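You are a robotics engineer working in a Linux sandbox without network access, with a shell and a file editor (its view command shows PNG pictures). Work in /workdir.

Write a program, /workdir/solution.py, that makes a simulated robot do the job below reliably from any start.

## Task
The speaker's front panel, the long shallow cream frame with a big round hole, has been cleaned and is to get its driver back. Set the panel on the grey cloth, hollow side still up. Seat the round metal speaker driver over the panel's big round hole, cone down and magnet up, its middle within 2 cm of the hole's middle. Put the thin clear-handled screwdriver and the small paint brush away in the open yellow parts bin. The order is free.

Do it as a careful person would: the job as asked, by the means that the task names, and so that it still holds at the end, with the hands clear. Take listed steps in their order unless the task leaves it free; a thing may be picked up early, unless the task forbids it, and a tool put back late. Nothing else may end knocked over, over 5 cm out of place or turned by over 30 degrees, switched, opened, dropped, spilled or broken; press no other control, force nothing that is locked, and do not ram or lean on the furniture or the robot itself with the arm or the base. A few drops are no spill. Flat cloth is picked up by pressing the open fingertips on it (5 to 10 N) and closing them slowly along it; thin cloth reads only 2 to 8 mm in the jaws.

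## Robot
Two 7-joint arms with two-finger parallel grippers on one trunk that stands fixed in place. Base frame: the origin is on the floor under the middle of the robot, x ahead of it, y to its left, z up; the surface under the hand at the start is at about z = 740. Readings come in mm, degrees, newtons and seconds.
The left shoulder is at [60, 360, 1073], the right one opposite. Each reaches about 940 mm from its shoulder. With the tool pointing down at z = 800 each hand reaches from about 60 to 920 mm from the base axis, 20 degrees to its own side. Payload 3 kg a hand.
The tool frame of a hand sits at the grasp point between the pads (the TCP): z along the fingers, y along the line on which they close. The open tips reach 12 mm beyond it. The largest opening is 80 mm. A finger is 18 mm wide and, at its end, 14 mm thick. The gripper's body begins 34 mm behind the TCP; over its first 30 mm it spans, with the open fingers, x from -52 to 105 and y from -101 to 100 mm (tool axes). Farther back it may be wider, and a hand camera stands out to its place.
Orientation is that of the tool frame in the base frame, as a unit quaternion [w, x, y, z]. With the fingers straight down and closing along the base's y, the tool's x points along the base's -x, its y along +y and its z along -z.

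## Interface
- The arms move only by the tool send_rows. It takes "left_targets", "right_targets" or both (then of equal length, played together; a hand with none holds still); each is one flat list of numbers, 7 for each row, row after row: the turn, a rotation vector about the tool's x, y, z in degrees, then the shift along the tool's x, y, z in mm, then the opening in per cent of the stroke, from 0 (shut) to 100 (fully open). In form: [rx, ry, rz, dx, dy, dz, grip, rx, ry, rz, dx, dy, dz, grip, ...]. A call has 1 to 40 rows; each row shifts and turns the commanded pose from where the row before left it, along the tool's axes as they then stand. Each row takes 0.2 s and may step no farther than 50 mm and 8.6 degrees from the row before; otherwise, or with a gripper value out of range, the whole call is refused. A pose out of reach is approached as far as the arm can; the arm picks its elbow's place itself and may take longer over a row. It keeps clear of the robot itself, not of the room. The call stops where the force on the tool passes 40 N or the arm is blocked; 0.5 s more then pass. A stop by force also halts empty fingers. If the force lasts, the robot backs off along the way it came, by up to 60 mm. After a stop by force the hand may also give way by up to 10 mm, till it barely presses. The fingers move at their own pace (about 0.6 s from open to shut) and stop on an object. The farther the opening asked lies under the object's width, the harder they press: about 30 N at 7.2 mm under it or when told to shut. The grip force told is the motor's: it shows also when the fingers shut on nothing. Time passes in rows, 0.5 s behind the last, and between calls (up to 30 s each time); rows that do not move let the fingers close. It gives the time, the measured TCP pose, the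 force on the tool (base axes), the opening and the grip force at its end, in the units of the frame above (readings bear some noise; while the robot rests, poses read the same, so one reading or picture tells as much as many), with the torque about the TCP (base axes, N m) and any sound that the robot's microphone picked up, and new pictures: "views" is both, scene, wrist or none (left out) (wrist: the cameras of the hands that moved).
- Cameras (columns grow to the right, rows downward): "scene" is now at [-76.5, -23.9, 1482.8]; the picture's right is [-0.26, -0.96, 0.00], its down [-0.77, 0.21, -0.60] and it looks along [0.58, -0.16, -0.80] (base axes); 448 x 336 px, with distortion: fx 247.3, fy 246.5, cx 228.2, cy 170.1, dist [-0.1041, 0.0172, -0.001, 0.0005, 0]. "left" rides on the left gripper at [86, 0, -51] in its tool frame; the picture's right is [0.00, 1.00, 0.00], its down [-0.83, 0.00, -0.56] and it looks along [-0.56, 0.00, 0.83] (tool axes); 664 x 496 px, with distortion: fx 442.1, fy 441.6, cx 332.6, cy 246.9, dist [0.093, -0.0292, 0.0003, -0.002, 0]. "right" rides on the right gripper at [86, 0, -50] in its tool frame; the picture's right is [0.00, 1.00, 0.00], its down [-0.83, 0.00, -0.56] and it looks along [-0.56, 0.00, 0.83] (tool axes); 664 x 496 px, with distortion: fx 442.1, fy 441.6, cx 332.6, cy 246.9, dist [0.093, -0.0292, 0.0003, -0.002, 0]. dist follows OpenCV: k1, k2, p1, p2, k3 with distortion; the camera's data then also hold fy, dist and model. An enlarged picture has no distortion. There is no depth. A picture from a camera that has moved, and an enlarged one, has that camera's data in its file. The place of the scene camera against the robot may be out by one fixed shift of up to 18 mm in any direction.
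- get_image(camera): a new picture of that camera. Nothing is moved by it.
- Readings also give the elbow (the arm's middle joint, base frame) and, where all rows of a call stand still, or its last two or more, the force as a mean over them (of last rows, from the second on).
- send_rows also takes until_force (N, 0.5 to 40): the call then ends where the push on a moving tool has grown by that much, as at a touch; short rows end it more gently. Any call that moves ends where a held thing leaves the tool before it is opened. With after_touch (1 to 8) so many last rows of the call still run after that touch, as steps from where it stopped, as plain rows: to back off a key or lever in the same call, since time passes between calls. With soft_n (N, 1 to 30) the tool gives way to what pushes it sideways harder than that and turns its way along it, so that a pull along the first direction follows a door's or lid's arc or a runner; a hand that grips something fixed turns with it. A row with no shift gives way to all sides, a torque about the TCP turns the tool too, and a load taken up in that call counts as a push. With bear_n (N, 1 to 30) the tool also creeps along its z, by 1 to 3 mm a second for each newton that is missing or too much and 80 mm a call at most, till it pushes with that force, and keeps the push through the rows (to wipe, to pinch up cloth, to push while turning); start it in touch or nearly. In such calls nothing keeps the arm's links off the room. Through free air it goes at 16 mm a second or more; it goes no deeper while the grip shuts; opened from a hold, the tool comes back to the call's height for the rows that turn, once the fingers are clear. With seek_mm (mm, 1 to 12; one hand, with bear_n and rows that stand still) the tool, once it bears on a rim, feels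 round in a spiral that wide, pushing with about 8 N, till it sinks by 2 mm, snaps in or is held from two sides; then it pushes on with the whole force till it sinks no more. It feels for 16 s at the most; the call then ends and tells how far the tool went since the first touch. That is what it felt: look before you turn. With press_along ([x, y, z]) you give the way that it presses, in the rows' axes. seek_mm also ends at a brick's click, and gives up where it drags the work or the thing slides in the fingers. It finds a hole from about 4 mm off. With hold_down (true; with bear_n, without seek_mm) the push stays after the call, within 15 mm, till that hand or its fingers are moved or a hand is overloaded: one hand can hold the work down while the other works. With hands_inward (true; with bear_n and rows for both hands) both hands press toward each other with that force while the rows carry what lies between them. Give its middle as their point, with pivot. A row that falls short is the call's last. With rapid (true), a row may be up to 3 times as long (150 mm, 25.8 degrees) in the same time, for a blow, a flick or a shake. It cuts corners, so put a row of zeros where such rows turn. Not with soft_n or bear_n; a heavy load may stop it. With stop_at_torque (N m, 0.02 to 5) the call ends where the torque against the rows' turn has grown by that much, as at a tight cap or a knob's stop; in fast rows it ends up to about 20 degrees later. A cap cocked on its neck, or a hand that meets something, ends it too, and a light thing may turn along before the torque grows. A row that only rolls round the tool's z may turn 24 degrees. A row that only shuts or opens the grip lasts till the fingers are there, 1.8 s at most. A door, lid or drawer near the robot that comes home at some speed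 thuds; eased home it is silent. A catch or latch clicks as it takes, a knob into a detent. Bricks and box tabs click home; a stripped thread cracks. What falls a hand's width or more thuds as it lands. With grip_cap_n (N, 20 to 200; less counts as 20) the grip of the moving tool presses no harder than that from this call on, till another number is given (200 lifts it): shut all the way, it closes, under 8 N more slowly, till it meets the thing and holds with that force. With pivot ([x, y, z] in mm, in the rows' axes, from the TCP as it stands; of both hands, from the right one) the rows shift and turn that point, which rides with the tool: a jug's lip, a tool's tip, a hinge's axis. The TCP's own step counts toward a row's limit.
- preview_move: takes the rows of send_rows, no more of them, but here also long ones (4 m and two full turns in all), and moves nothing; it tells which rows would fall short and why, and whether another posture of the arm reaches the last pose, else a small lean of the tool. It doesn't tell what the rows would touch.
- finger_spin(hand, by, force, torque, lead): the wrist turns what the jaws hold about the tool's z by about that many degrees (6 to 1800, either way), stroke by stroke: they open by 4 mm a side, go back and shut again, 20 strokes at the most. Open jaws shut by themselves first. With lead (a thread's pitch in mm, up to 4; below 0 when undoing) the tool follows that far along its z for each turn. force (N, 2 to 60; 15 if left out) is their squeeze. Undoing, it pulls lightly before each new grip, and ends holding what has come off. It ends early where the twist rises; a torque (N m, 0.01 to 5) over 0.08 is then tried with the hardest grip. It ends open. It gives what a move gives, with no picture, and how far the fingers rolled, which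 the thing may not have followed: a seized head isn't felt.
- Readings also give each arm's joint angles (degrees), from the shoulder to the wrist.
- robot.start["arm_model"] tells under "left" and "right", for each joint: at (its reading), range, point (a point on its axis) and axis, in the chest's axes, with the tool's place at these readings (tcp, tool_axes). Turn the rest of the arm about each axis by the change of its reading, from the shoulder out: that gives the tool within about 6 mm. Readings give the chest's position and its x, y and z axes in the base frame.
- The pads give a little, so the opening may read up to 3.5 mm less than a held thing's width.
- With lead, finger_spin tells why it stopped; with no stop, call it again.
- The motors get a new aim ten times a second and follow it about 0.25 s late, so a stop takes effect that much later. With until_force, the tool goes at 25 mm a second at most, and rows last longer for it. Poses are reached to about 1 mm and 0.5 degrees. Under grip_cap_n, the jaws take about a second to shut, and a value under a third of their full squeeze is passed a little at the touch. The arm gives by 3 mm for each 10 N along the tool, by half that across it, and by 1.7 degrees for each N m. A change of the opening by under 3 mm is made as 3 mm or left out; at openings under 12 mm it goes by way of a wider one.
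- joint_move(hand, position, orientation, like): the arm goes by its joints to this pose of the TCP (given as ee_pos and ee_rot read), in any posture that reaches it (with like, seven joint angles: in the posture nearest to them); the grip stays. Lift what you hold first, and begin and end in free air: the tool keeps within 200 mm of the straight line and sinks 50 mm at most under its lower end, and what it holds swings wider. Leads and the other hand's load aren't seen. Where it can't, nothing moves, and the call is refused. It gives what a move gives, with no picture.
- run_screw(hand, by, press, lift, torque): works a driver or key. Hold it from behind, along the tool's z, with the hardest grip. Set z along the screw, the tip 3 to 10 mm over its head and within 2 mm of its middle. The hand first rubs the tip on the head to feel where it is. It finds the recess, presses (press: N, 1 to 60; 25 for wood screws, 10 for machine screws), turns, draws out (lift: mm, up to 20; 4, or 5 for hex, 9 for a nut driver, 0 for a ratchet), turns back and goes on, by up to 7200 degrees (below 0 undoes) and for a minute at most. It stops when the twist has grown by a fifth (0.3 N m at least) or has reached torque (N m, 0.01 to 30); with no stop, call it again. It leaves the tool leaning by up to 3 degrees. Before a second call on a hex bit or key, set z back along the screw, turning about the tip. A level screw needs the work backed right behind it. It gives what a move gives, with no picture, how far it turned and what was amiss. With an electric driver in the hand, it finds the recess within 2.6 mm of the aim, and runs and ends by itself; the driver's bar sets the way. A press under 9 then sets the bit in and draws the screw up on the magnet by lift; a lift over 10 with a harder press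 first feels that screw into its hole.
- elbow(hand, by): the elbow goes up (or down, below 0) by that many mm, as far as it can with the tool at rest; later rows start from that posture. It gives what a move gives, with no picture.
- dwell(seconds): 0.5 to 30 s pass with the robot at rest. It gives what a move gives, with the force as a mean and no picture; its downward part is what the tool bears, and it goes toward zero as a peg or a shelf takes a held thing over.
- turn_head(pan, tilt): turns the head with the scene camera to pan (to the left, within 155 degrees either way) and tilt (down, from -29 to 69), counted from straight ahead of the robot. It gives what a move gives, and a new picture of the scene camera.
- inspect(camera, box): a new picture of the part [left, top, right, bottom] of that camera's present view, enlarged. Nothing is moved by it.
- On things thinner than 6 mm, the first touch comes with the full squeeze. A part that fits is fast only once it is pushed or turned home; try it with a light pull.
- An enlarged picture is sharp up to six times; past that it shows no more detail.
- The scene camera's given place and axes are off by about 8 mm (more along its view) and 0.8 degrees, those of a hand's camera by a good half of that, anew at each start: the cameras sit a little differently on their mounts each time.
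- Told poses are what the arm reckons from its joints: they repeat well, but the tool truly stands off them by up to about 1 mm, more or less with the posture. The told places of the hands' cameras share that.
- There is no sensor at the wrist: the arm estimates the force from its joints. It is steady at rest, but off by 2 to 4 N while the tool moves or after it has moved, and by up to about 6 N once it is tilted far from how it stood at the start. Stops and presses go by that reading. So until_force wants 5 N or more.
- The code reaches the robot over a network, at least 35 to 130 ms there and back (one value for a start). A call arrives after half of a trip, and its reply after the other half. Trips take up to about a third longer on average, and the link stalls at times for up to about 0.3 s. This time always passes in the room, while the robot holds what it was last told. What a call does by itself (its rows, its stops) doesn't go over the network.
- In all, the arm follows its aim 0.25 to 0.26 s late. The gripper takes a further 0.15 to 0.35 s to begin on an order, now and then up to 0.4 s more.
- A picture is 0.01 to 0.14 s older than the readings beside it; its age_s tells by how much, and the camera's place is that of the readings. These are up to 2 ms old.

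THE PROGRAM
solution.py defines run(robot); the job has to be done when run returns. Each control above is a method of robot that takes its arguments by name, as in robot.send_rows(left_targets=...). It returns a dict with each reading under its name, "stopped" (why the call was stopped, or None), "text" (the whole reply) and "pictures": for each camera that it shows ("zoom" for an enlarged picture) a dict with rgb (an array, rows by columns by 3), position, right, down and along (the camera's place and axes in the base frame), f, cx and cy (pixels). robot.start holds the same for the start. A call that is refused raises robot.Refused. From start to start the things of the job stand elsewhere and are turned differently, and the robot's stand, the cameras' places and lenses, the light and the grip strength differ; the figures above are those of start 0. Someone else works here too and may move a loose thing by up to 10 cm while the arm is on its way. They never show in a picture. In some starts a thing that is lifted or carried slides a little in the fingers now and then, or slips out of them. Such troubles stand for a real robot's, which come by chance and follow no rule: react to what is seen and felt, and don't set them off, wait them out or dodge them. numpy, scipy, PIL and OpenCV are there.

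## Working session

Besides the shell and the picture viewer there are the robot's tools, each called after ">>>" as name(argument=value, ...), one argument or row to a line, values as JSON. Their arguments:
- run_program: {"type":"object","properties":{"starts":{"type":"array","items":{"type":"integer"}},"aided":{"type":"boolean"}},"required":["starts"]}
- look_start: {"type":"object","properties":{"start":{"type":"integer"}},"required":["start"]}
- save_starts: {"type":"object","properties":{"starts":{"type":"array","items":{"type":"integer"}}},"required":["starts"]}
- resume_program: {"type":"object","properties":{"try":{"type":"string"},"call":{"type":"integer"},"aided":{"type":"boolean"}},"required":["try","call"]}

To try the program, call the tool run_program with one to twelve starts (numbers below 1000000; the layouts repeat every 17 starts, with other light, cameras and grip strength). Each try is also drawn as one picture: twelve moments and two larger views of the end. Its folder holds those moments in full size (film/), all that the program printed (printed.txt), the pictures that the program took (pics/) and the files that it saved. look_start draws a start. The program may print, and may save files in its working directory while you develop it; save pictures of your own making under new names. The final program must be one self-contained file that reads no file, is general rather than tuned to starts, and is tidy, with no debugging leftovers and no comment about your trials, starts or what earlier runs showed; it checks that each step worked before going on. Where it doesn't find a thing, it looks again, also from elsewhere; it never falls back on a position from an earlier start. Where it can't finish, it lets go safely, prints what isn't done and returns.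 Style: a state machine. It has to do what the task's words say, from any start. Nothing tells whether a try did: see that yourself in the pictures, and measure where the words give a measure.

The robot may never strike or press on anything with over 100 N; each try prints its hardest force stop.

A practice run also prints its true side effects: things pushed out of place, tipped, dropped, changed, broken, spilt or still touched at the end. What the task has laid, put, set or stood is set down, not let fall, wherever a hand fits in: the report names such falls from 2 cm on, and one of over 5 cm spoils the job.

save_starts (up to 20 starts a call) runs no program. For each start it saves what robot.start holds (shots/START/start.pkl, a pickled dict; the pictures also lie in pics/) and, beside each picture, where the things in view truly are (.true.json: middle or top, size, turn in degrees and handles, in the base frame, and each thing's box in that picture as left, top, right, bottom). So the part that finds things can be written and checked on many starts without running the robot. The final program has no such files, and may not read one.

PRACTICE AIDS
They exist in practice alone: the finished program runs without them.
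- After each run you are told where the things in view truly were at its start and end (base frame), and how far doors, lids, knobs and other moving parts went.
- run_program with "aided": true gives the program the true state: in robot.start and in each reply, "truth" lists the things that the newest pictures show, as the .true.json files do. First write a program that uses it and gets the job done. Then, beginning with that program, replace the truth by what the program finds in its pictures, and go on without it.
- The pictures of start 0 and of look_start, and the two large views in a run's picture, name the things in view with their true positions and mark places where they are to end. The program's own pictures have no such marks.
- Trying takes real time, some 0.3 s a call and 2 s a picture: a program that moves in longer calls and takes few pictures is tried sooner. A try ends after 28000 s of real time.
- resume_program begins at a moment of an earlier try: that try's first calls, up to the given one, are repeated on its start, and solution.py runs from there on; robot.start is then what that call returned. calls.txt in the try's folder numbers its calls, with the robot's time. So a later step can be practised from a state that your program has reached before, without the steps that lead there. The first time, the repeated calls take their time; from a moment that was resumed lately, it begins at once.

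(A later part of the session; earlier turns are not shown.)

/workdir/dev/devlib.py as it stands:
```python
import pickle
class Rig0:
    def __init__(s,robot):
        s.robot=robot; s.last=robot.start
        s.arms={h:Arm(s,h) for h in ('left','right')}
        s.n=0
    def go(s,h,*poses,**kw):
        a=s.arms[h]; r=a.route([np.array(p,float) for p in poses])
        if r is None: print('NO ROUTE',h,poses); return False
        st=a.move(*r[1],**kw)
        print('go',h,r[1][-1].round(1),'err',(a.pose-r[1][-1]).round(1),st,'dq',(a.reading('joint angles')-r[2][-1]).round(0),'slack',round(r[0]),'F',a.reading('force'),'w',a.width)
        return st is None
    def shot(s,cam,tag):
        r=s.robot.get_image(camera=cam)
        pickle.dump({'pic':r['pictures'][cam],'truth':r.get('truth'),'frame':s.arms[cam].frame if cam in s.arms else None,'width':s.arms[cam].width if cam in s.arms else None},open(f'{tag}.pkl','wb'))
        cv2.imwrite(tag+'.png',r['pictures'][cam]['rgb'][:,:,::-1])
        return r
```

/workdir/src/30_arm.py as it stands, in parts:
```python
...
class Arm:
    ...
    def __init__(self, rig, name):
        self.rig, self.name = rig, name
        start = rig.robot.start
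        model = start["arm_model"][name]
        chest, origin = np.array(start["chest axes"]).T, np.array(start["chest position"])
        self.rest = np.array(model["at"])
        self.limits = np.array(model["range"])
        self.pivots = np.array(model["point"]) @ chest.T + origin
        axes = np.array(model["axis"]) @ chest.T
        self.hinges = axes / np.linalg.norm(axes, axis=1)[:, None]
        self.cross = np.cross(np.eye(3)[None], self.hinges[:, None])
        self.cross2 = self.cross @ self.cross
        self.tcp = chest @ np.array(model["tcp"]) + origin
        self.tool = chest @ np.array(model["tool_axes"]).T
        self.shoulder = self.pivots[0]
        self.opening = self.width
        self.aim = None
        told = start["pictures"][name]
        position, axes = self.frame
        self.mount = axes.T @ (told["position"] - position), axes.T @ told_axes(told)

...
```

>>> run_program(
  starts=[0,1,2,3,4,5,6,7,8],
  aided=true,
)

```text
start 0: the program ran to its end; ended at 74 s after 40 calls; force stops 0; side effects: none; picture: runs/008_start0/film.png
truly, at the start (base frame, mm): speaker front panel middle [475.0, -340.0, 773.0], turned -90.0 degrees; grey cleaning cloth middle [466.0, 141.0, 742.0], its own corners [[347.0, 288.0, 743.0], [338.0, 8.0, 741.0], [579.0, -3.0, 743.0], [587.0, 277.0, 743.0]], 100% lying open; speaker driver middle [477.0, -192.0, 764.0], turned -84.0 degrees; front panel driver seat top [483.0, -340.0, 752.0], turned -90.0 degrees; clear tester screwdriver middle [492.0, -53.0, 745.0], turned 140.0 degrees; yellow parts bin middle [806.0, 108.0, 802.0], turned 44.0 degrees; small paint brush middle [861.0, 350.0, 745.0], turned 96.0 degrees; yellow charger board middle [630.0, -316.0, 751.0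], turned -153.0 degrees; memory stick cap middle [630.0, -226.0, 746.0], turned -41.0 degrees; tan tone board middle [676.0, -295.0, 748.0], turned -137.0 degrees; maroon cover plate middle [685.0, -370.0, 746.0], turned -180.0 degrees; black memory stick middle [644.0, -210.0, 746.0], turned -41.0 degrees; small volume board middle [637.0, -415.0, 748.0], turned -177.0 degrees; copper wire loop middle [627.0, -457.0, 742.0], turned -90.0 degrees; brown amplifier board middle [754.0, -313.0, 746.0], turned -122.0 degrees; yellow speaker cabinet middle [794.0, -118.0, 797.0], turned -84.0 degrees
truly, at the end (base frame, mm): speaker front panel middle [475.0, -340.0, 773.0], turned -90.0 degrees; grey cleaning cloth middle [466.0, 141.0, 742.0], its own corners [[347.0, 288.0, 743.0], [338.0, 8.0, 741.0], [579.0, -3.0, 743.0], [587.0, 277.0, 743.0]], 100% lying open; speaker driver middle [477.0, -192.0, 764.0], turned -84.0 degrees; front panel driver seat top [483.0, -340.0, 752.0], turned -90.0 degrees; clear tester screwdriver middle [492.0, -53.0, 745.0], turned 140.0 degrees; yellow parts bin middle [806.0, 108.0, 802.0], turned 44.0 degrees; small paint brush middle [861.0, 350.0, 745.0], turned 96.0 degrees; black test probe middle [439.0, 380.0, 747.0], turned -83.0 degrees; black test lead middle [410.0, 418.0, 742.0]; red test lead middle [406.0, 444.0, 743.0]; multimeter range dial middle [578.0, 514.0, 771.0], turned to 0.0 degrees (shut 0.0, open 338.0); red test probe middle [414.0, 523.0, 747.0], turned -52.0 degrees; digital multimeter middle [581.0, 514.0, 754.0], turned -99.0 degrees; dusty relay board middle [610.0, -531.0, 753.0], turned -30.0 degrees; copper wire loop middle [627.0, -457.0, 742.0], turned -90.0 degrees; small volume board middle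 [637.0, -415.0, 748.0], turned -177.0 degrees
truly, parts that move: tall subwoofer bass knob turns from 0 (shut) to 270 (open) degrees: 0 at the start, 0 to 0 on the way, 0 at the end; multimeter range dial turns from 0 (shut) to 338 (open) degrees: 0 at the start, 0 to 0 on the way, 0 at the end

start 1: the program ran to its end; ended at 75 s after 40 calls; force stops 0; side effects: none; picture: runs/008_start1/film.png
truly, at the start (base frame, mm): speaker front panel middle [425.0, -340.0, 773.0], turned -90.0 degrees; grey cleaning cloth middle [416.0, 141.0, 742.0], its own corners [[297.0, 288.0, 743.0], [288.0, 8.0, 741.0], [529.0, -3.0, 743.0], [537.0, 278.0, 743.0]], 100% lying open; speaker driver middle [373.0, -182.0, 764.0], turned -90.0 degrees; front panel driver seat top [433.0, -340.0, 752.0], turned -90.0 degrees; clear tester screwdriver middle [442.0, -53.0, 745.0], turned 140.0 degrees; yellow parts bin middle [752.0, 102.0, 802.0], turned 126.0 degrees; small paint brush middle [775.0, 315.0, 745.0], turned -153.0 degrees; memory stick cap middle [580.0, -226.0, 746.0], turned -41.0 degrees; black memory stick middle [595.0, -210.0, 746.0], turned -41.0 degrees; yellow charger board middle [580.0, -315.0, 751.0], turned -153.0 degrees; yellow speaker cabinet middle [744.0, -118.0, 797.0], turned -84.0 degrees; tan tone board middle [626.0, -295.0, 748.0], turned -137.0 degrees; maroon cover plate middle [635.0, -370.0, 746.0], turned -180.0 degrees; driver screw middle [524.0, -58.0, 742.0], turned 103.0 degrees; driver screw middle [541.0, -44.0, 742.0], turned 48.0 degrees; brown amplifier board middle [704.0, -312.0, 746.0], turned -122.0 degrees
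truly, at the end (base frame, mm): speaker front panel middle [425.0, -340.0, 773.0], turned -90.0 degrees; grey cleaning cloth middle [416.0, 141.0, 742.0], its own corners [[297.0, 288.0, 743.0], [288.0, 8.0, 741.0], [529.0, -3.0, 743.0], [537.0, 278.0, 743.0]], 100% lying open; speaker driver middle [373.0, -182.0, 764.0], turned -90.0 degrees; front panel driver seat top [433.0, -340.0, 752.0], turned -90.0 degrees; clear tester screwdriver middle [442.0, -53.0, 745.0], turned 140.0 degrees; yellow parts bin middle [752.0, 102.0, 802.0], turned 126.0 degrees; small paint brush middle [775.0, 315.0, 745.0], turned -153.0 degrees; tall subwoofer bass knob middle [677.0, 619.0, 945.0], turned to 0.0 degrees (shut 0.0, open 270.0); multimeter range dial middle [528.0, 514.0, 771.0], turned to 0.0 degrees (shut 0.0, open 338.0); black test probe middle [389.0, 380.0, 747.0], turned -83.0 degrees; black test lead middle [360.0, 418.0, 742.0]; red test lead middle [355.0, 444.0, 743.0]; digital multimeter middle [530.0, 514.0, 754.0], turned -99.0 degrees; dusty relay board middle [560.0, -531.0, 753.0], turned -30.0 degrees; copper wire loop middle [577.0, -457.0, 742.0], turned -90.0 degrees; red test probe middle [364.0, 523.0, 747.0], turned -52.0 degrees
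truly, parts that move: tall subwoofer bass knob turns from 0 (shut) to 270 (open) degrees: 0 at the start, 0 to 0 on the way, 0 at the end; multimeter range dial turns from 0 (shut) to 338 (open) degrees: 0 at the start, 0 to 0 on the way, 0 at the end

start 2: the program ran to its end; ended at 73 s after 40 calls; force stops 0; side effects: none; picture: runs/008_start2/film.png
truly, at the start (base frame, mm): speaker front panel middle [375.0, -440.0, 773.0], turned -90.0 degrees; grey cleaning cloth middle [366.0, 41.0, 742.0], its own corners [[247.0, 188.0, 743.0], [238.0, -92.0, 741.0], [479.0, -103.0, 743.0], [487.0, 178.0, 743.0]], 100% lying open; speaker driver middle [353.0, -288.0, 764.0], turned 19.0 degrees; front panel driver seat top [383.0, -440.0, 752.0], turned -90.0 degrees; clear tester screwdriver middle [392.0, -153.0, 745.0], turned 140.0 degrees; yellow parts bin middle [647.0, 35.0, 802.0], turned -173.0 degrees; small paint brush middle [415.0, 231.0, 745.0], turned -3.0 degrees; yellow charger board middle [530.0, -415.0, 751.0], turned -153.0 degrees; small volume board middle [537.0, -515.0, 748.0], turned -177.0 degrees; maroon cover plate middle [585.0, -470.0, 746.0], turned -180.0 degrees; copper wire loop middle [527.0, -557.0, 742.0], turned -90.0 degrees; dusty relay board middle [510.0, -631.0, 753.0], turned -30.0 degrees; tan tone board middle [576.0, -395.0, 748.0], turned -137.0 degrees; brown board chip middle [572.0, -576.0, 741.0], turned -30.0 degrees; memory stick cap middle [530.0, -326.0, 746.0], turned -41.0 degrees; clear insulator plate middle [616.0, -581.0, 741.0], turned -43.0 degrees
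truly, at the end (base frame, mm): speaker front panel middle [375.0, -440.0, 773.0], turned -90.0 degrees; grey cleaning cloth middle [366.0, 41.0, 742.0], its own corners [[247.0, 188.0, 743.0], [238.0, -92.0, 741.0], [479.0, -103.0, 743.0], [487.0, 178.0, 743.0]], 100% lying open; speaker driver middle [353.0, -288.0, 764.0], turned 19.0 degrees; front panel driver seat top [383.0, -440.0, 752.0], turned -90.0 degrees; clear tester screwdriver middle [392.0, -153.0, 745.0], turned 140.0 degrees; yellow parts bin middle [647.0, 35.0, 802.0], turned -173.0 degrees; small paint brush middle [415.0, 231.0, 745.0], turned -3.0 degrees; tall subwoofer bass knob middle [627.0, 519.0, 945.0], turned to 0.0 degrees (shut 0.0, open 270.0); multimeter range dial middle [478.0, 414.0, 771.0], turned to 0.0 degrees (shut 0.0, open 338.0); digital multimeter middle [480.0, 414.0, 754.0], turned -99.0 degrees; yellow charger board middle [530.0, -415.0, 751.0], turned -153.0 degrees; small volume board middle [537.0, -515.0, 748.0], turned -177.0 degrees; maroon cover plate middle [585.0, -470.0, 746.0], turned -180.0 degrees; red test probe middle [314.0, 423.0, 747.0], turned -52.0 degrees; copper wire loop middle [527.0, -557.0, 742.0], turned -90.0 degrees; memory stick cap middle [530.0, -326.0, 746.0], turned -41.0 degrees
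truly, parts that move: tall subwoofer bass knob turns from 0 (shut) to 270 (open) degrees: 0 at the start, 0 to 0 on the way, 0 at the end; multimeter range dial turns from 0 (shut) to 338 (open) degrees: 0 at the start, 0 to 0 on the way, 0 at the end

start 3: the program ran to its end; ended at 70 s after 40 calls; force stops 0; side effects: none; picture: runs/008_start3/film.png
truly, at the start (base frame, mm): speaker front panel middle [475.0, -340.0, 773.0], turned -90.0 degrees; grey cleaning cloth middle [466.0, 141.0, 742.0], its own corners [[347.0, 288.0, 743.0], [338.0, 8.0, 741.0], [579.0, -3.0, 743.0], [587.0, 277.0, 743.0]], 100% lying open; speaker driver middle [440.0, -191.0, 764.0], turned 141.0 degrees; front panel driver seat top [483.0, -340.0, 752.0], turned -90.0 degrees; clear tester screwdriver middle [492.0, -53.0, 745.0], turned 140.0 degrees; yellow parts bin middle [773.0, 136.0, 802.0], turned 177.0 degrees; small paint brush middle [713.0, 365.0, 745.0], turned 116.0 degrees; black test probe middle [439.0, 380.0, 747.0], turned -83.0 degrees; black test lead middle [410.0, 418.0, 742.0]; yellow charger board middle [630.0, -316.0, 751.0], turned -153.0 degrees; red test lead middle [406.0, 444.0, 743.0]; memory stick cap middle [630.0, -226.0, 746.0], turned -41.0 degrees; black lead plug middle [519.0, 494.0, 774.0], turned -99.0 degrees; red lead plug middle [534.0, 492.0, 774.0], turned -99.0 degrees; black memory stick middle [644.0, -210.0, 746.0], turned -41.0 degrees; driver screw middle [571.0, -26.0, 742.0], turned -77.0 degrees
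truly, at the end (base frame, mm): speaker front panel middle [475.0, -340.0, 773.0], turned -90.0 degrees; grey cleaning cloth middle [466.0, 141.0, 742.0], its own corners [[347.0, 288.0, 743.0], [338.0, 8.0, 741.0], [579.0, -3.0, 743.0], [587.0, 277.0, 743.0]], 100% lying open; speaker driver middle [440.0, -191.0, 764.0], turned 141.0 degrees; front panel driver seat top [483.0, -340.0, 752.0], turned -90.0 degrees; clear tester screwdriver middle [492.0, -53.0, 745.0], turned 140.0 degrees; yellow parts bin middle [773.0, 136.0, 802.0], turned 177.0 degrees; small paint brush middle [713.0, 365.0, 745.0], turned 116.0 degrees; black test probe middle [439.0, 380.0, 747.0], turned -83.0 degrees; black test lead middle [410.0, 418.0, 742.0]; red test lead middle [406.0, 444.0, 743.0]; multimeter range dial middle [578.0, 514.0, 771.0], turned to 0.0 degrees (shut 0.0, open 338.0); red test probe middle [414.0, 523.0, 747.0], turned -52.0 degrees; tall subwoofer bass knob middle [727.0, 619.0, 945.0], turned to 0.0 degrees (shut 0.0, open 270.0); digital multimeter middle [581.0, 514.0, 754.0], turned -99.0 degrees; dusty relay board middle [610.0, -531.0, 753.0], turned -30.0 degrees; copper wire loop middle [627.0, -457.0, 742.0], turned -90.0 degrees
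truly, parts that move: tall subwoofer bass knob turns from 0 (shut) to 270 (open) degrees: 0 at the start, 0 to 0 on the way, 0 at the end; multimeter range dial turns from 0 (shut) to 338 (open) degrees: 0 at the start, 0 to 0 on the way, 0 at the end

start 4: the program ran to its end; ended at 73 s after 40 calls; force stops 0; side effects: none; picture: runs/008_start4/film.png
truly, at the start (base frame, mm): speaker front panel middle [475.0, -440.0, 773.0], turned -90.0 degrees; grey cleaning cloth middle [466.0, 41.0, 742.0], its own corners [[347.0, 188.0, 743.0], [338.0, -92.0, 741.0], [579.0, -103.0, 743.0], [587.0, 178.0, 743.0]], 100% lying open; speaker driver middle [408.0, -291.0, 764.0], turned -38.0 degrees; front panel driver seat top [483.0, -440.0, 752.0], turned -90.0 degrees; clear tester screwdriver middle [492.0, -153.0, 745.0], turned 140.0 degrees; yellow parts bin middle [807.0, -8.0, 802.0], turned -178.0 degrees; small paint brush middle [846.0, 286.0, 745.0], turned 74.0 degrees; memory stick cap middle [630.0, -326.0, 746.0], turned -41.0 degrees; yellow charger board middle [630.0, -415.0, 751.0], turned -153.0 degrees; black memory stick middle [645.0, -310.0, 746.0], turned -41.0 degrees; black test probe middle [439.0, 280.0, 747.0], turned -83.0 degrees; tall subwoofer bass knob middle [727.0, 519.0, 945.0], turned to 0.0 degrees (shut 0.0, open 270.0); driver screw middle [591.0, -129.0, 742.0], turned 173.0 degrees; driver screw middle [571.0, -126.0, 742.0], turned -77.0 degrees; driver screw middle [574.0, -158.0, 742.0], turned 103.0 degrees; multimeter range dial middle [578.0, 414.0, 771.0], turned to 0.0 degrees (shut 0.0, open 338.0)
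truly, at the end (base frame, mm): speaker front panel middle [475.0, -440.0, 773.0], turned -90.0 degrees; grey cleaning cloth middle [466.0, 41.0, 742.0], its own corners [[347.0, 188.0, 743.0], [338.0, -92.0, 741.0], [579.0, -103.0, 743.0], [587.0, 178.0, 743.0]], 100% lying open; speaker driver middle [408.0, -291.0, 764.0], turned -38.0 degrees; front panel driver seat top [483.0, -440.0, 752.0], turned -90.0 degrees; clear tester screwdriver middle [492.0, -153.0, 745.0], turned 140.0 degrees; yellow parts bin middle [807.0, -8.0, 802.0], turned -178.0 degrees; small paint brush middle [846.0, 286.0, 745.0], turned 74.0 degrees; multimeter range dial middle [578.0, 414.0, 771.0], turned to 0.0 degrees (shut 0.0, open 338.0); red test probe middle [414.0, 423.0, 747.0], turned -52.0 degrees; red test lead middle [405.0, 344.0, 743.0]; black test lead middle [410.0, 318.0, 742.0]; digital multimeter middle [580.0, 414.0, 754.0], turned -99.0 degrees; black test probe middle [439.0, 280.0, 747.0], turned -83.0 degrees; soldering iron middle [464.0, 528.0, 752.0], turned -120.0 degrees; yellow charger board middle [630.0, -415.0, 751.0], turned -153.0 degrees; soldering iron cord middle [444.0, 450.0, 696.0]
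truly, parts that move: tall subwoofer bass knob turns from 0 (shut) to 270 (open) degrees: 0 at the start, 0 to 0 on the way, 0 at the end; multimeter range dial turns from 0 (shut) to 338 (open) degrees: 0 at the start, 0 to 0 on the way, 0 at the end

start 5: the program crashed; ended at 0 s after 1 calls; force stops 0; side effects: none; picture: runs/008_start5/film.png
truly, at the start (base frame, mm): speaker front panel middle [425.0, -440.0, 773.0], turned -90.0 degrees; grey cleaning cloth middle [416.0, 41.0, 742.0], its own corners [[297.0, 188.0, 743.0], [288.0, -92.0, 741.0], [529.0, -103.0, 743.0], [537.0, 178.0, 743.0]], 100% lying open; speaker driver middle [444.0, -296.0, 764.0], turned -42.0 degrees; front panel driver seat top [433.0, -440.0, 752.0], turned -90.0 degrees; clear tester screwdriver middle [442.0, -153.0, 745.0], turned 140.0 degrees; yellow parts bin middle [698.0, 6.0, 802.0], turned -68.0 degrees; small paint brush middle [817.0, 240.0, 745.0], turned 126.0 degrees; memory stick cap middle [580.0, -326.0, 746.0], turned -41.0 degrees; black memory stick middle [595.0, -310.0, 746.0], turned -41.0 degrees; yellow charger board middle [580.0, -415.0, 751.0], turned -153.0 degrees; tan tone board middle [626.0, -395.0, 748.0], turned -137.0 degrees; driver screw middle [524.0, -158.0, 742.0], turned 103.0 degrees; black test probe middle [389.0, 280.0, 747.0], turned -83.0 degrees; driver screw middle [541.0, -144.0, 742.0], turned 48.0 degrees; yellow speaker cabinet middle [744.0, -218.0, 797.0], turned -84.0 degrees; driver screw middle [521.0, -126.0, 742.0], turned -77.0 degrees
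truly, at the end (base frame, mm): speaker front panel middle [425.0, -440.0, 773.0], turned -90.0 degrees; grey cleaning cloth middle [416.0, 41.0, 742.0], its own corners [[297.0, 188.0, 743.0], [288.0, -92.0, 741.0], [529.0, -103.0, 743.0], [537.0, 178.0, 743.0]], 100% lying open; speaker driver middle [444.0, -296.0, 764.0], turned -42.0 degrees; front panel driver seat top [433.0, -440.0, 752.0], turned -90.0 degrees; clear tester screwdriver middle [442.0, -153.0, 745.0], turned 140.0 degrees; yellow parts bin middle [698.0, 6.0, 802.0], turned -68.0 degrees; small paint brush middle [817.0, 240.0, 745.0], turned 126.0 degrees; memory stick cap middle [580.0, -326.0, 746.0], turned -41.0 degrees; black memory stick middle [595.0, -310.0, 746.0], turned -41.0 degrees; yellow charger board middle [580.0, -415.0, 751.0], turned -153.0 degrees; tan tone board middle [626.0, -395.0, 748.0], turned -137.0 degrees; driver screw middle [524.0, -158.0, 742.0], turned 103.0 degrees; driver screw middle [541.0, -144.0, 742.0], turned 48.0 degrees; black test probe middle [389.0, 280.0, 747.0], turned -83.0 degrees; yellow speaker cabinet middle [744.0, -218.0, 797.0], turned -84.0 degrees; driver screw middle [521.0, -126.0, 742.0], turned -77.0 degrees
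Traceback (most recent call last):
  File "solution.py", line 351, in run
    go('right',[450,-450,1100,0,0,0])
    ~~^^^^^^^^^^^^^^^^^^^^^^^^^^^^^^^
  File "solution.py", line 344, in go
    st=a.move(*r[1])
  File "solution.py", line 296, in move
    stopped = self.send(rows[first:first + 40], **options)
  File "solution.py", line 278, in send
    self.rig.last = self.rig.robot.send_rows(
                    ~~~~~~~~~~~~~~~~~~~~~~~~^
Refused: 100.12499999999999 is not a number from 0 to 100

start 6: the program ran to its end; ended at 71 s after 40 calls; force stops 0; side effects: none; picture: runs/008_start6/film.png
truly, at the start (base frame, mm): speaker front panel middle [337.0, -409.0, 773.0], turned 84.0 degrees; grey cleaning cloth middle [366.0, 91.0, 742.0], its own corners [[247.0, 238.0, 743.0], [238.0, -42.0, 741.0], [479.0, -53.0, 743.0], [487.0, 228.0, 743.0]], 100% lying open; speaker driver middle [359.0, -239.0, 764.0], turned 7.0 degrees; front panel driver seat top [329.0, -408.0, 752.0], turned 84.0 degrees; clear tester screwdriver middle [392.0, -103.0, 745.0], turned 140.0 degrees; yellow parts bin middle [648.0, 146.0, 802.0], turned 97.0 degrees; small paint brush middle [715.0, 357.0, 745.0], turned 114.0 degrees; memory stick cap middle [530.0, -276.0, 746.0], turned -41.0 degrees; yellow charger board middle [530.0, -365.0, 751.0], turned -153.0 degrees; black memory stick middle [545.0, -260.0, 746.0], turned -41.0 degrees; tan tone board middle [576.0, -345.0, 748.0], turned -137.0 degrees; yellow speaker cabinet middle [694.0, -168.0, 797.0], turned -84.0 degrees; maroon cover plate middle [585.0, -420.0, 746.0], turned -180.0 degrees; brown amplifier board middle [654.0, -362.0, 746.0], turned -122.0 degrees; small volume board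 middle [537.0, -465.0, 748.0], turned -177.0 degrees; driver screw middle [474.0, -108.0, 742.0], turned 103.0 degrees
truly, at the end (base frame, mm): speaker front panel middle [337.0, -409.0, 773.0], turned 84.0 degrees; grey cleaning cloth middle [366.0, 91.0, 742.0], its own corners [[247.0, 238.0, 743.0], [238.0, -42.0, 741.0], [479.0, -53.0, 743.0], [487.0, 228.0, 743.0]], 100% lying open; speaker driver middle [359.0, -239.0, 764.0], turned 7.0 degrees; front panel driver seat top [329.0, -408.0, 752.0], turned 84.0 degrees; clear tester screwdriver middle [392.0, -103.0, 745.0], turned 140.0 degrees; yellow parts bin middle [648.0, 146.0, 802.0], turned 97.0 degrees; small paint brush middle [715.0, 357.0, 745.0], turned 114.0 degrees; tall subwoofer bass knob middle [627.0, 569.0, 945.0], turned to 0.0 degrees (shut 0.0, open 270.0); multimeter range dial middle [478.0, 464.0, 771.0], turned to 0.0 degrees (shut 0.0, open 338.0); digital multimeter middle [480.0, 464.0, 754.0], turned -99.0 degrees; small volume board middle [537.0, -465.0, 748.0], turned -177.0 degrees; yellow charger board middle [530.0, -365.0, 751.0], turned -153.0 degrees; copper wire loop middle [527.0, -507.0, 742.0], turned -90.0 degrees; black test probe middle [339.0, 330.0, 747.0], turned -83.0 degrees; maroon cover plate middle [585.0, -420.0, 746.0], turned -180.0 degrees; dusty relay board middle [510.0, -581.0, 753.0], turned -30.0 degrees
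truly, parts that move: tall subwoofer bass knob turns from 0 (shut) to 270 (open) degrees: 0 at the start, 0 to 0 on the way, 0 at the end; multimeter range dial turns from 0 (shut) to 338 (open) degrees: 0 at the start, 0 to 0 on the way, 0 at the end

start 7: the program ran to its end; ended at 73 s after 40 calls; force stops 0; side effects: none; picture: runs/008_start7/film.png
truly, at the start (base frame, mm): speaker front panel middle [456.0, -414.0, 773.0], turned -91.0 degrees; grey cleaning cloth middle [466.0, 141.0, 742.0], its own corners [[347.0, 288.0, 743.0], [338.0, 8.0, 741.0], [579.0, -3.0, 743.0], [587.0, 277.0, 743.0]], 100% lying open; speaker driver middle [423.0, -210.0, 764.0], turned 79.0 degrees; front panel driver seat top [464.0, -414.0, 752.0], turned -91.0 degrees; clear tester screwdriver middle [492.0, -53.0, 745.0], turned 140.0 degrees; yellow parts bin middle [806.0, 217.0, 802.0], turned 101.0 degrees; small paint brush middle [748.0, 410.0, 745.0], turned -45.0 degrees; yellow charger board middle [630.0, -316.0, 751.0], turned -153.0 degrees; memory stick cap middle [630.0, -226.0, 746.0], turned -41.0 degrees; black memory stick middle [644.0, -210.0, 746.0], turned -41.0 degrees; tan tone board middle [676.0, -295.0, 748.0], turned -137.0 degrees; maroon cover plate middle [685.0, -370.0, 746.0], turned -180.0 degrees; small volume board middle [637.0, -415.0, 748.0], turned -177.0 degrees; yellow speaker cabinet middle [794.0, -118.0, 797.0], turned -84.0 degrees; brown amplifier board middle [754.0, -313.0, 746.0], turned -122.0 degrees; copper wire loop middle [627.0, -457.0, 742.0], turned -90.0 degrees
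truly, at the end (base frame, mm): speaker front panel middle [456.0, -414.0, 773.0], turned -91.0 degrees; grey cleaning cloth middle [466.0, 141.0, 742.0], its own corners [[347.0, 288.0, 743.0], [338.0, 8.0, 741.0], [579.0, -3.0, 743.0], [587.0, 277.0, 743.0]], 100% lying open; speaker driver middle [423.0, -210.0, 764.0], turned 79.0 degrees; front panel driver seat top [464.0, -414.0, 752.0], turned -91.0 degrees; clear tester screwdriver middle [492.0, -53.0, 745.0], turned 140.0 degrees; yellow parts bin middle [806.0, 217.0, 802.0], turned 101.0 degrees; small paint brush middle [748.0, 410.0, 745.0], turned -45.0 degrees; black test probe middle [439.0, 380.0, 747.0], turned -83.0 degrees; black test lead middle [410.0, 418.0, 742.0]; red test lead middle [406.0, 444.0, 743.0]; multimeter range dial middle [578.0, 514.0, 771.0], turned to 0.0 degrees (shut 0.0, open 338.0); red test probe middle [414.0, 523.0, 747.0], turned -52.0 degrees; digital multimeter middle [581.0, 514.0, 754.0], turned -99.0 degrees; dusty relay board middle [610.0, -531.0, 753.0], turned -30.0 degrees; copper wire loop middle [627.0, -457.0, 742.0], turned -90.0 degrees; small volume board middle [637.0, -415.0, 748.0], turned -177.0 degrees
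truly, parts that move: tall subwoofer bass knob turns from 0 (shut) to 270 (open) degrees: 0 at the start, 0 to 0 on the way, 0 at the end; multimeter range dial turns from 0 (shut) to 338 (open) degrees: 0 at the start, 0 to 0 on the way, 0 at the end

start 8: the program ran to its end; ended at 77 s after 40 calls; force stops 0; side effects: none; picture: runs/008_start8/film.png
truly, at the start (base frame, mm): speaker front panel middle [475.0, -390.0, 773.0], turned -90.0 degrees; grey cleaning cloth middle [466.0, 91.0, 742.0], its own corners [[347.0, 238.0, 743.0], [338.0, -42.0, 741.0], [579.0, -53.0, 743.0], [587.0, 228.0, 743.0]], 100% lying open; speaker driver middle [490.0, -239.0, 764.0], turned 178.0 degrees; front panel driver seat top [483.0, -390.0, 752.0], turned -90.0 degrees; clear tester screwdriver middle [492.0, -103.0, 745.0], turned 140.0 degrees; yellow parts bin middle [739.0, 85.0, 802.0], turned -152.0 degrees; small paint brush middle [780.0, 434.0, 745.0], turned -168.0 degrees; memory stick cap middle [630.0, -276.0, 746.0], turned -41.0 degrees; black memory stick middle [645.0, -260.0, 746.0], turned -41.0 degrees; yellow charger board middle [630.0, -365.0, 751.0], turned -153.0 degrees; tan tone board middle [676.0, -345.0, 748.0], turned -137.0 degrees; black test probe middle [439.0, 330.0, 747.0], turned -83.0 degrees; yellow speaker cabinet middle [794.0, -168.0, 797.0], turned -84.0 degrees; red lead plug middle [534.0, 442.0, 774.0], turned -99.0 degrees; maroon cover plate middle [685.0, -420.0, 746.0], turned -180.0 degrees
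truly, at the end (base frame, mm): speaker front panel middle [475.0, -390.0, 773.0], turned -90.0 degrees; grey cleaning cloth middle [466.0, 91.0, 742.0], its own corners [[347.0, 238.0, 743.0], [338.0, -42.0, 741.0], [579.0, -53.0, 743.0], [587.0, 228.0, 743.0]], 100% lying open; speaker driver middle [490.0, -239.0, 764.0], turned 178.0 degrees; front panel driver seat top [483.0, -390.0, 752.0], turned -90.0 degrees; clear tester screwdriver middle [492.0, -103.0, 745.0], turned 140.0 degrees; yellow parts bin middle [739.0, 85.0, 802.0], turned -152.0 degrees; small paint brush middle [780.0, 434.0, 745.0], turned -168.0 degrees; multimeter range dial middle [578.0, 464.0, 771.0], turned to 0.0 degrees (shut 0.0, open 338.0); red test lead middle [405.0, 394.0, 743.0]; black test probe middle [439.0, 330.0, 747.0], turned -83.0 degrees; red test probe middle [414.0, 473.0, 747.0], turned -52.0 degrees; black test lead middle [410.0, 368.0, 742.0]; digital multimeter middle [580.0, 464.0, 754.0], turned -99.0 degrees; soldering iron middle [464.0, 578.0, 752.0], turned -120.0 degrees; small volume board middle [637.0, -465.0, 748.0], turned -177.0 degrees; copper wire loop middle [627.0, -507.0, 742.0], turned -90.0 degrees
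truly, parts that move: tall subwoofer bass knob turns from 0 (shut) to 270 (open) degrees: 0 at the start, 0 to 0 on the way, 0 at the end; multimeter range dial turns from 0 (shut) to 338 (open) degrees: 0 at the start, 0 to 0 on the way, 0 at the end
```

```bash
cd /workdir; sed -i 's/        self.opening = self.width$/        self.opening = 80.0/' src/30_arm.py; cat src/*.py dev/devlib.py dev/ex6.py > solution.py; ls runs/008_start0; cat runs/008_start*/printed.txt | head
```

```text
calls.txt
film
film.png
l_bin0.pkl
l_bin0.png
l_brush0.pkl
l_brush0.png
l_scan0.pkl
l_scan0.png
l_scan1.pkl
l_scan1.png
l_scan2.pkl
l_scan2.png
l_scan3.pkl
l_scan3.png
l_scan4.pkl
l_scan4.png
l_scan5.pkl
l_scan5.png
l_sd0.pkl
l_sd0.png
pics
printed.txt
r_driver0.pkl
r_driver0.png
r_panel0.pkl
r_panel0.png
r_panel1.pkl
r_panel1.png
r_scan0.pkl
r_scan0.png
r_scan1.pkl
r_scan1.png
r_scan2.pkl
r_scan2.png
r_scan3.pkl
r_scan3.png
r_scan4.pkl
r_scan4.png
r_scan5.pkl
r_scan5.png
scene.pkl
scene.png
solution.py
Traceback (most recent call last):
  File "solution.py", line 351, in run
    go('right',[450,-450,1100,0,0,0])
    ~~^^^^^^^^^^^^^^^^^^^^^^^^^^^^^^^
  File "solution.py", line 344, in go
    st=a.move(*r[1])
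```

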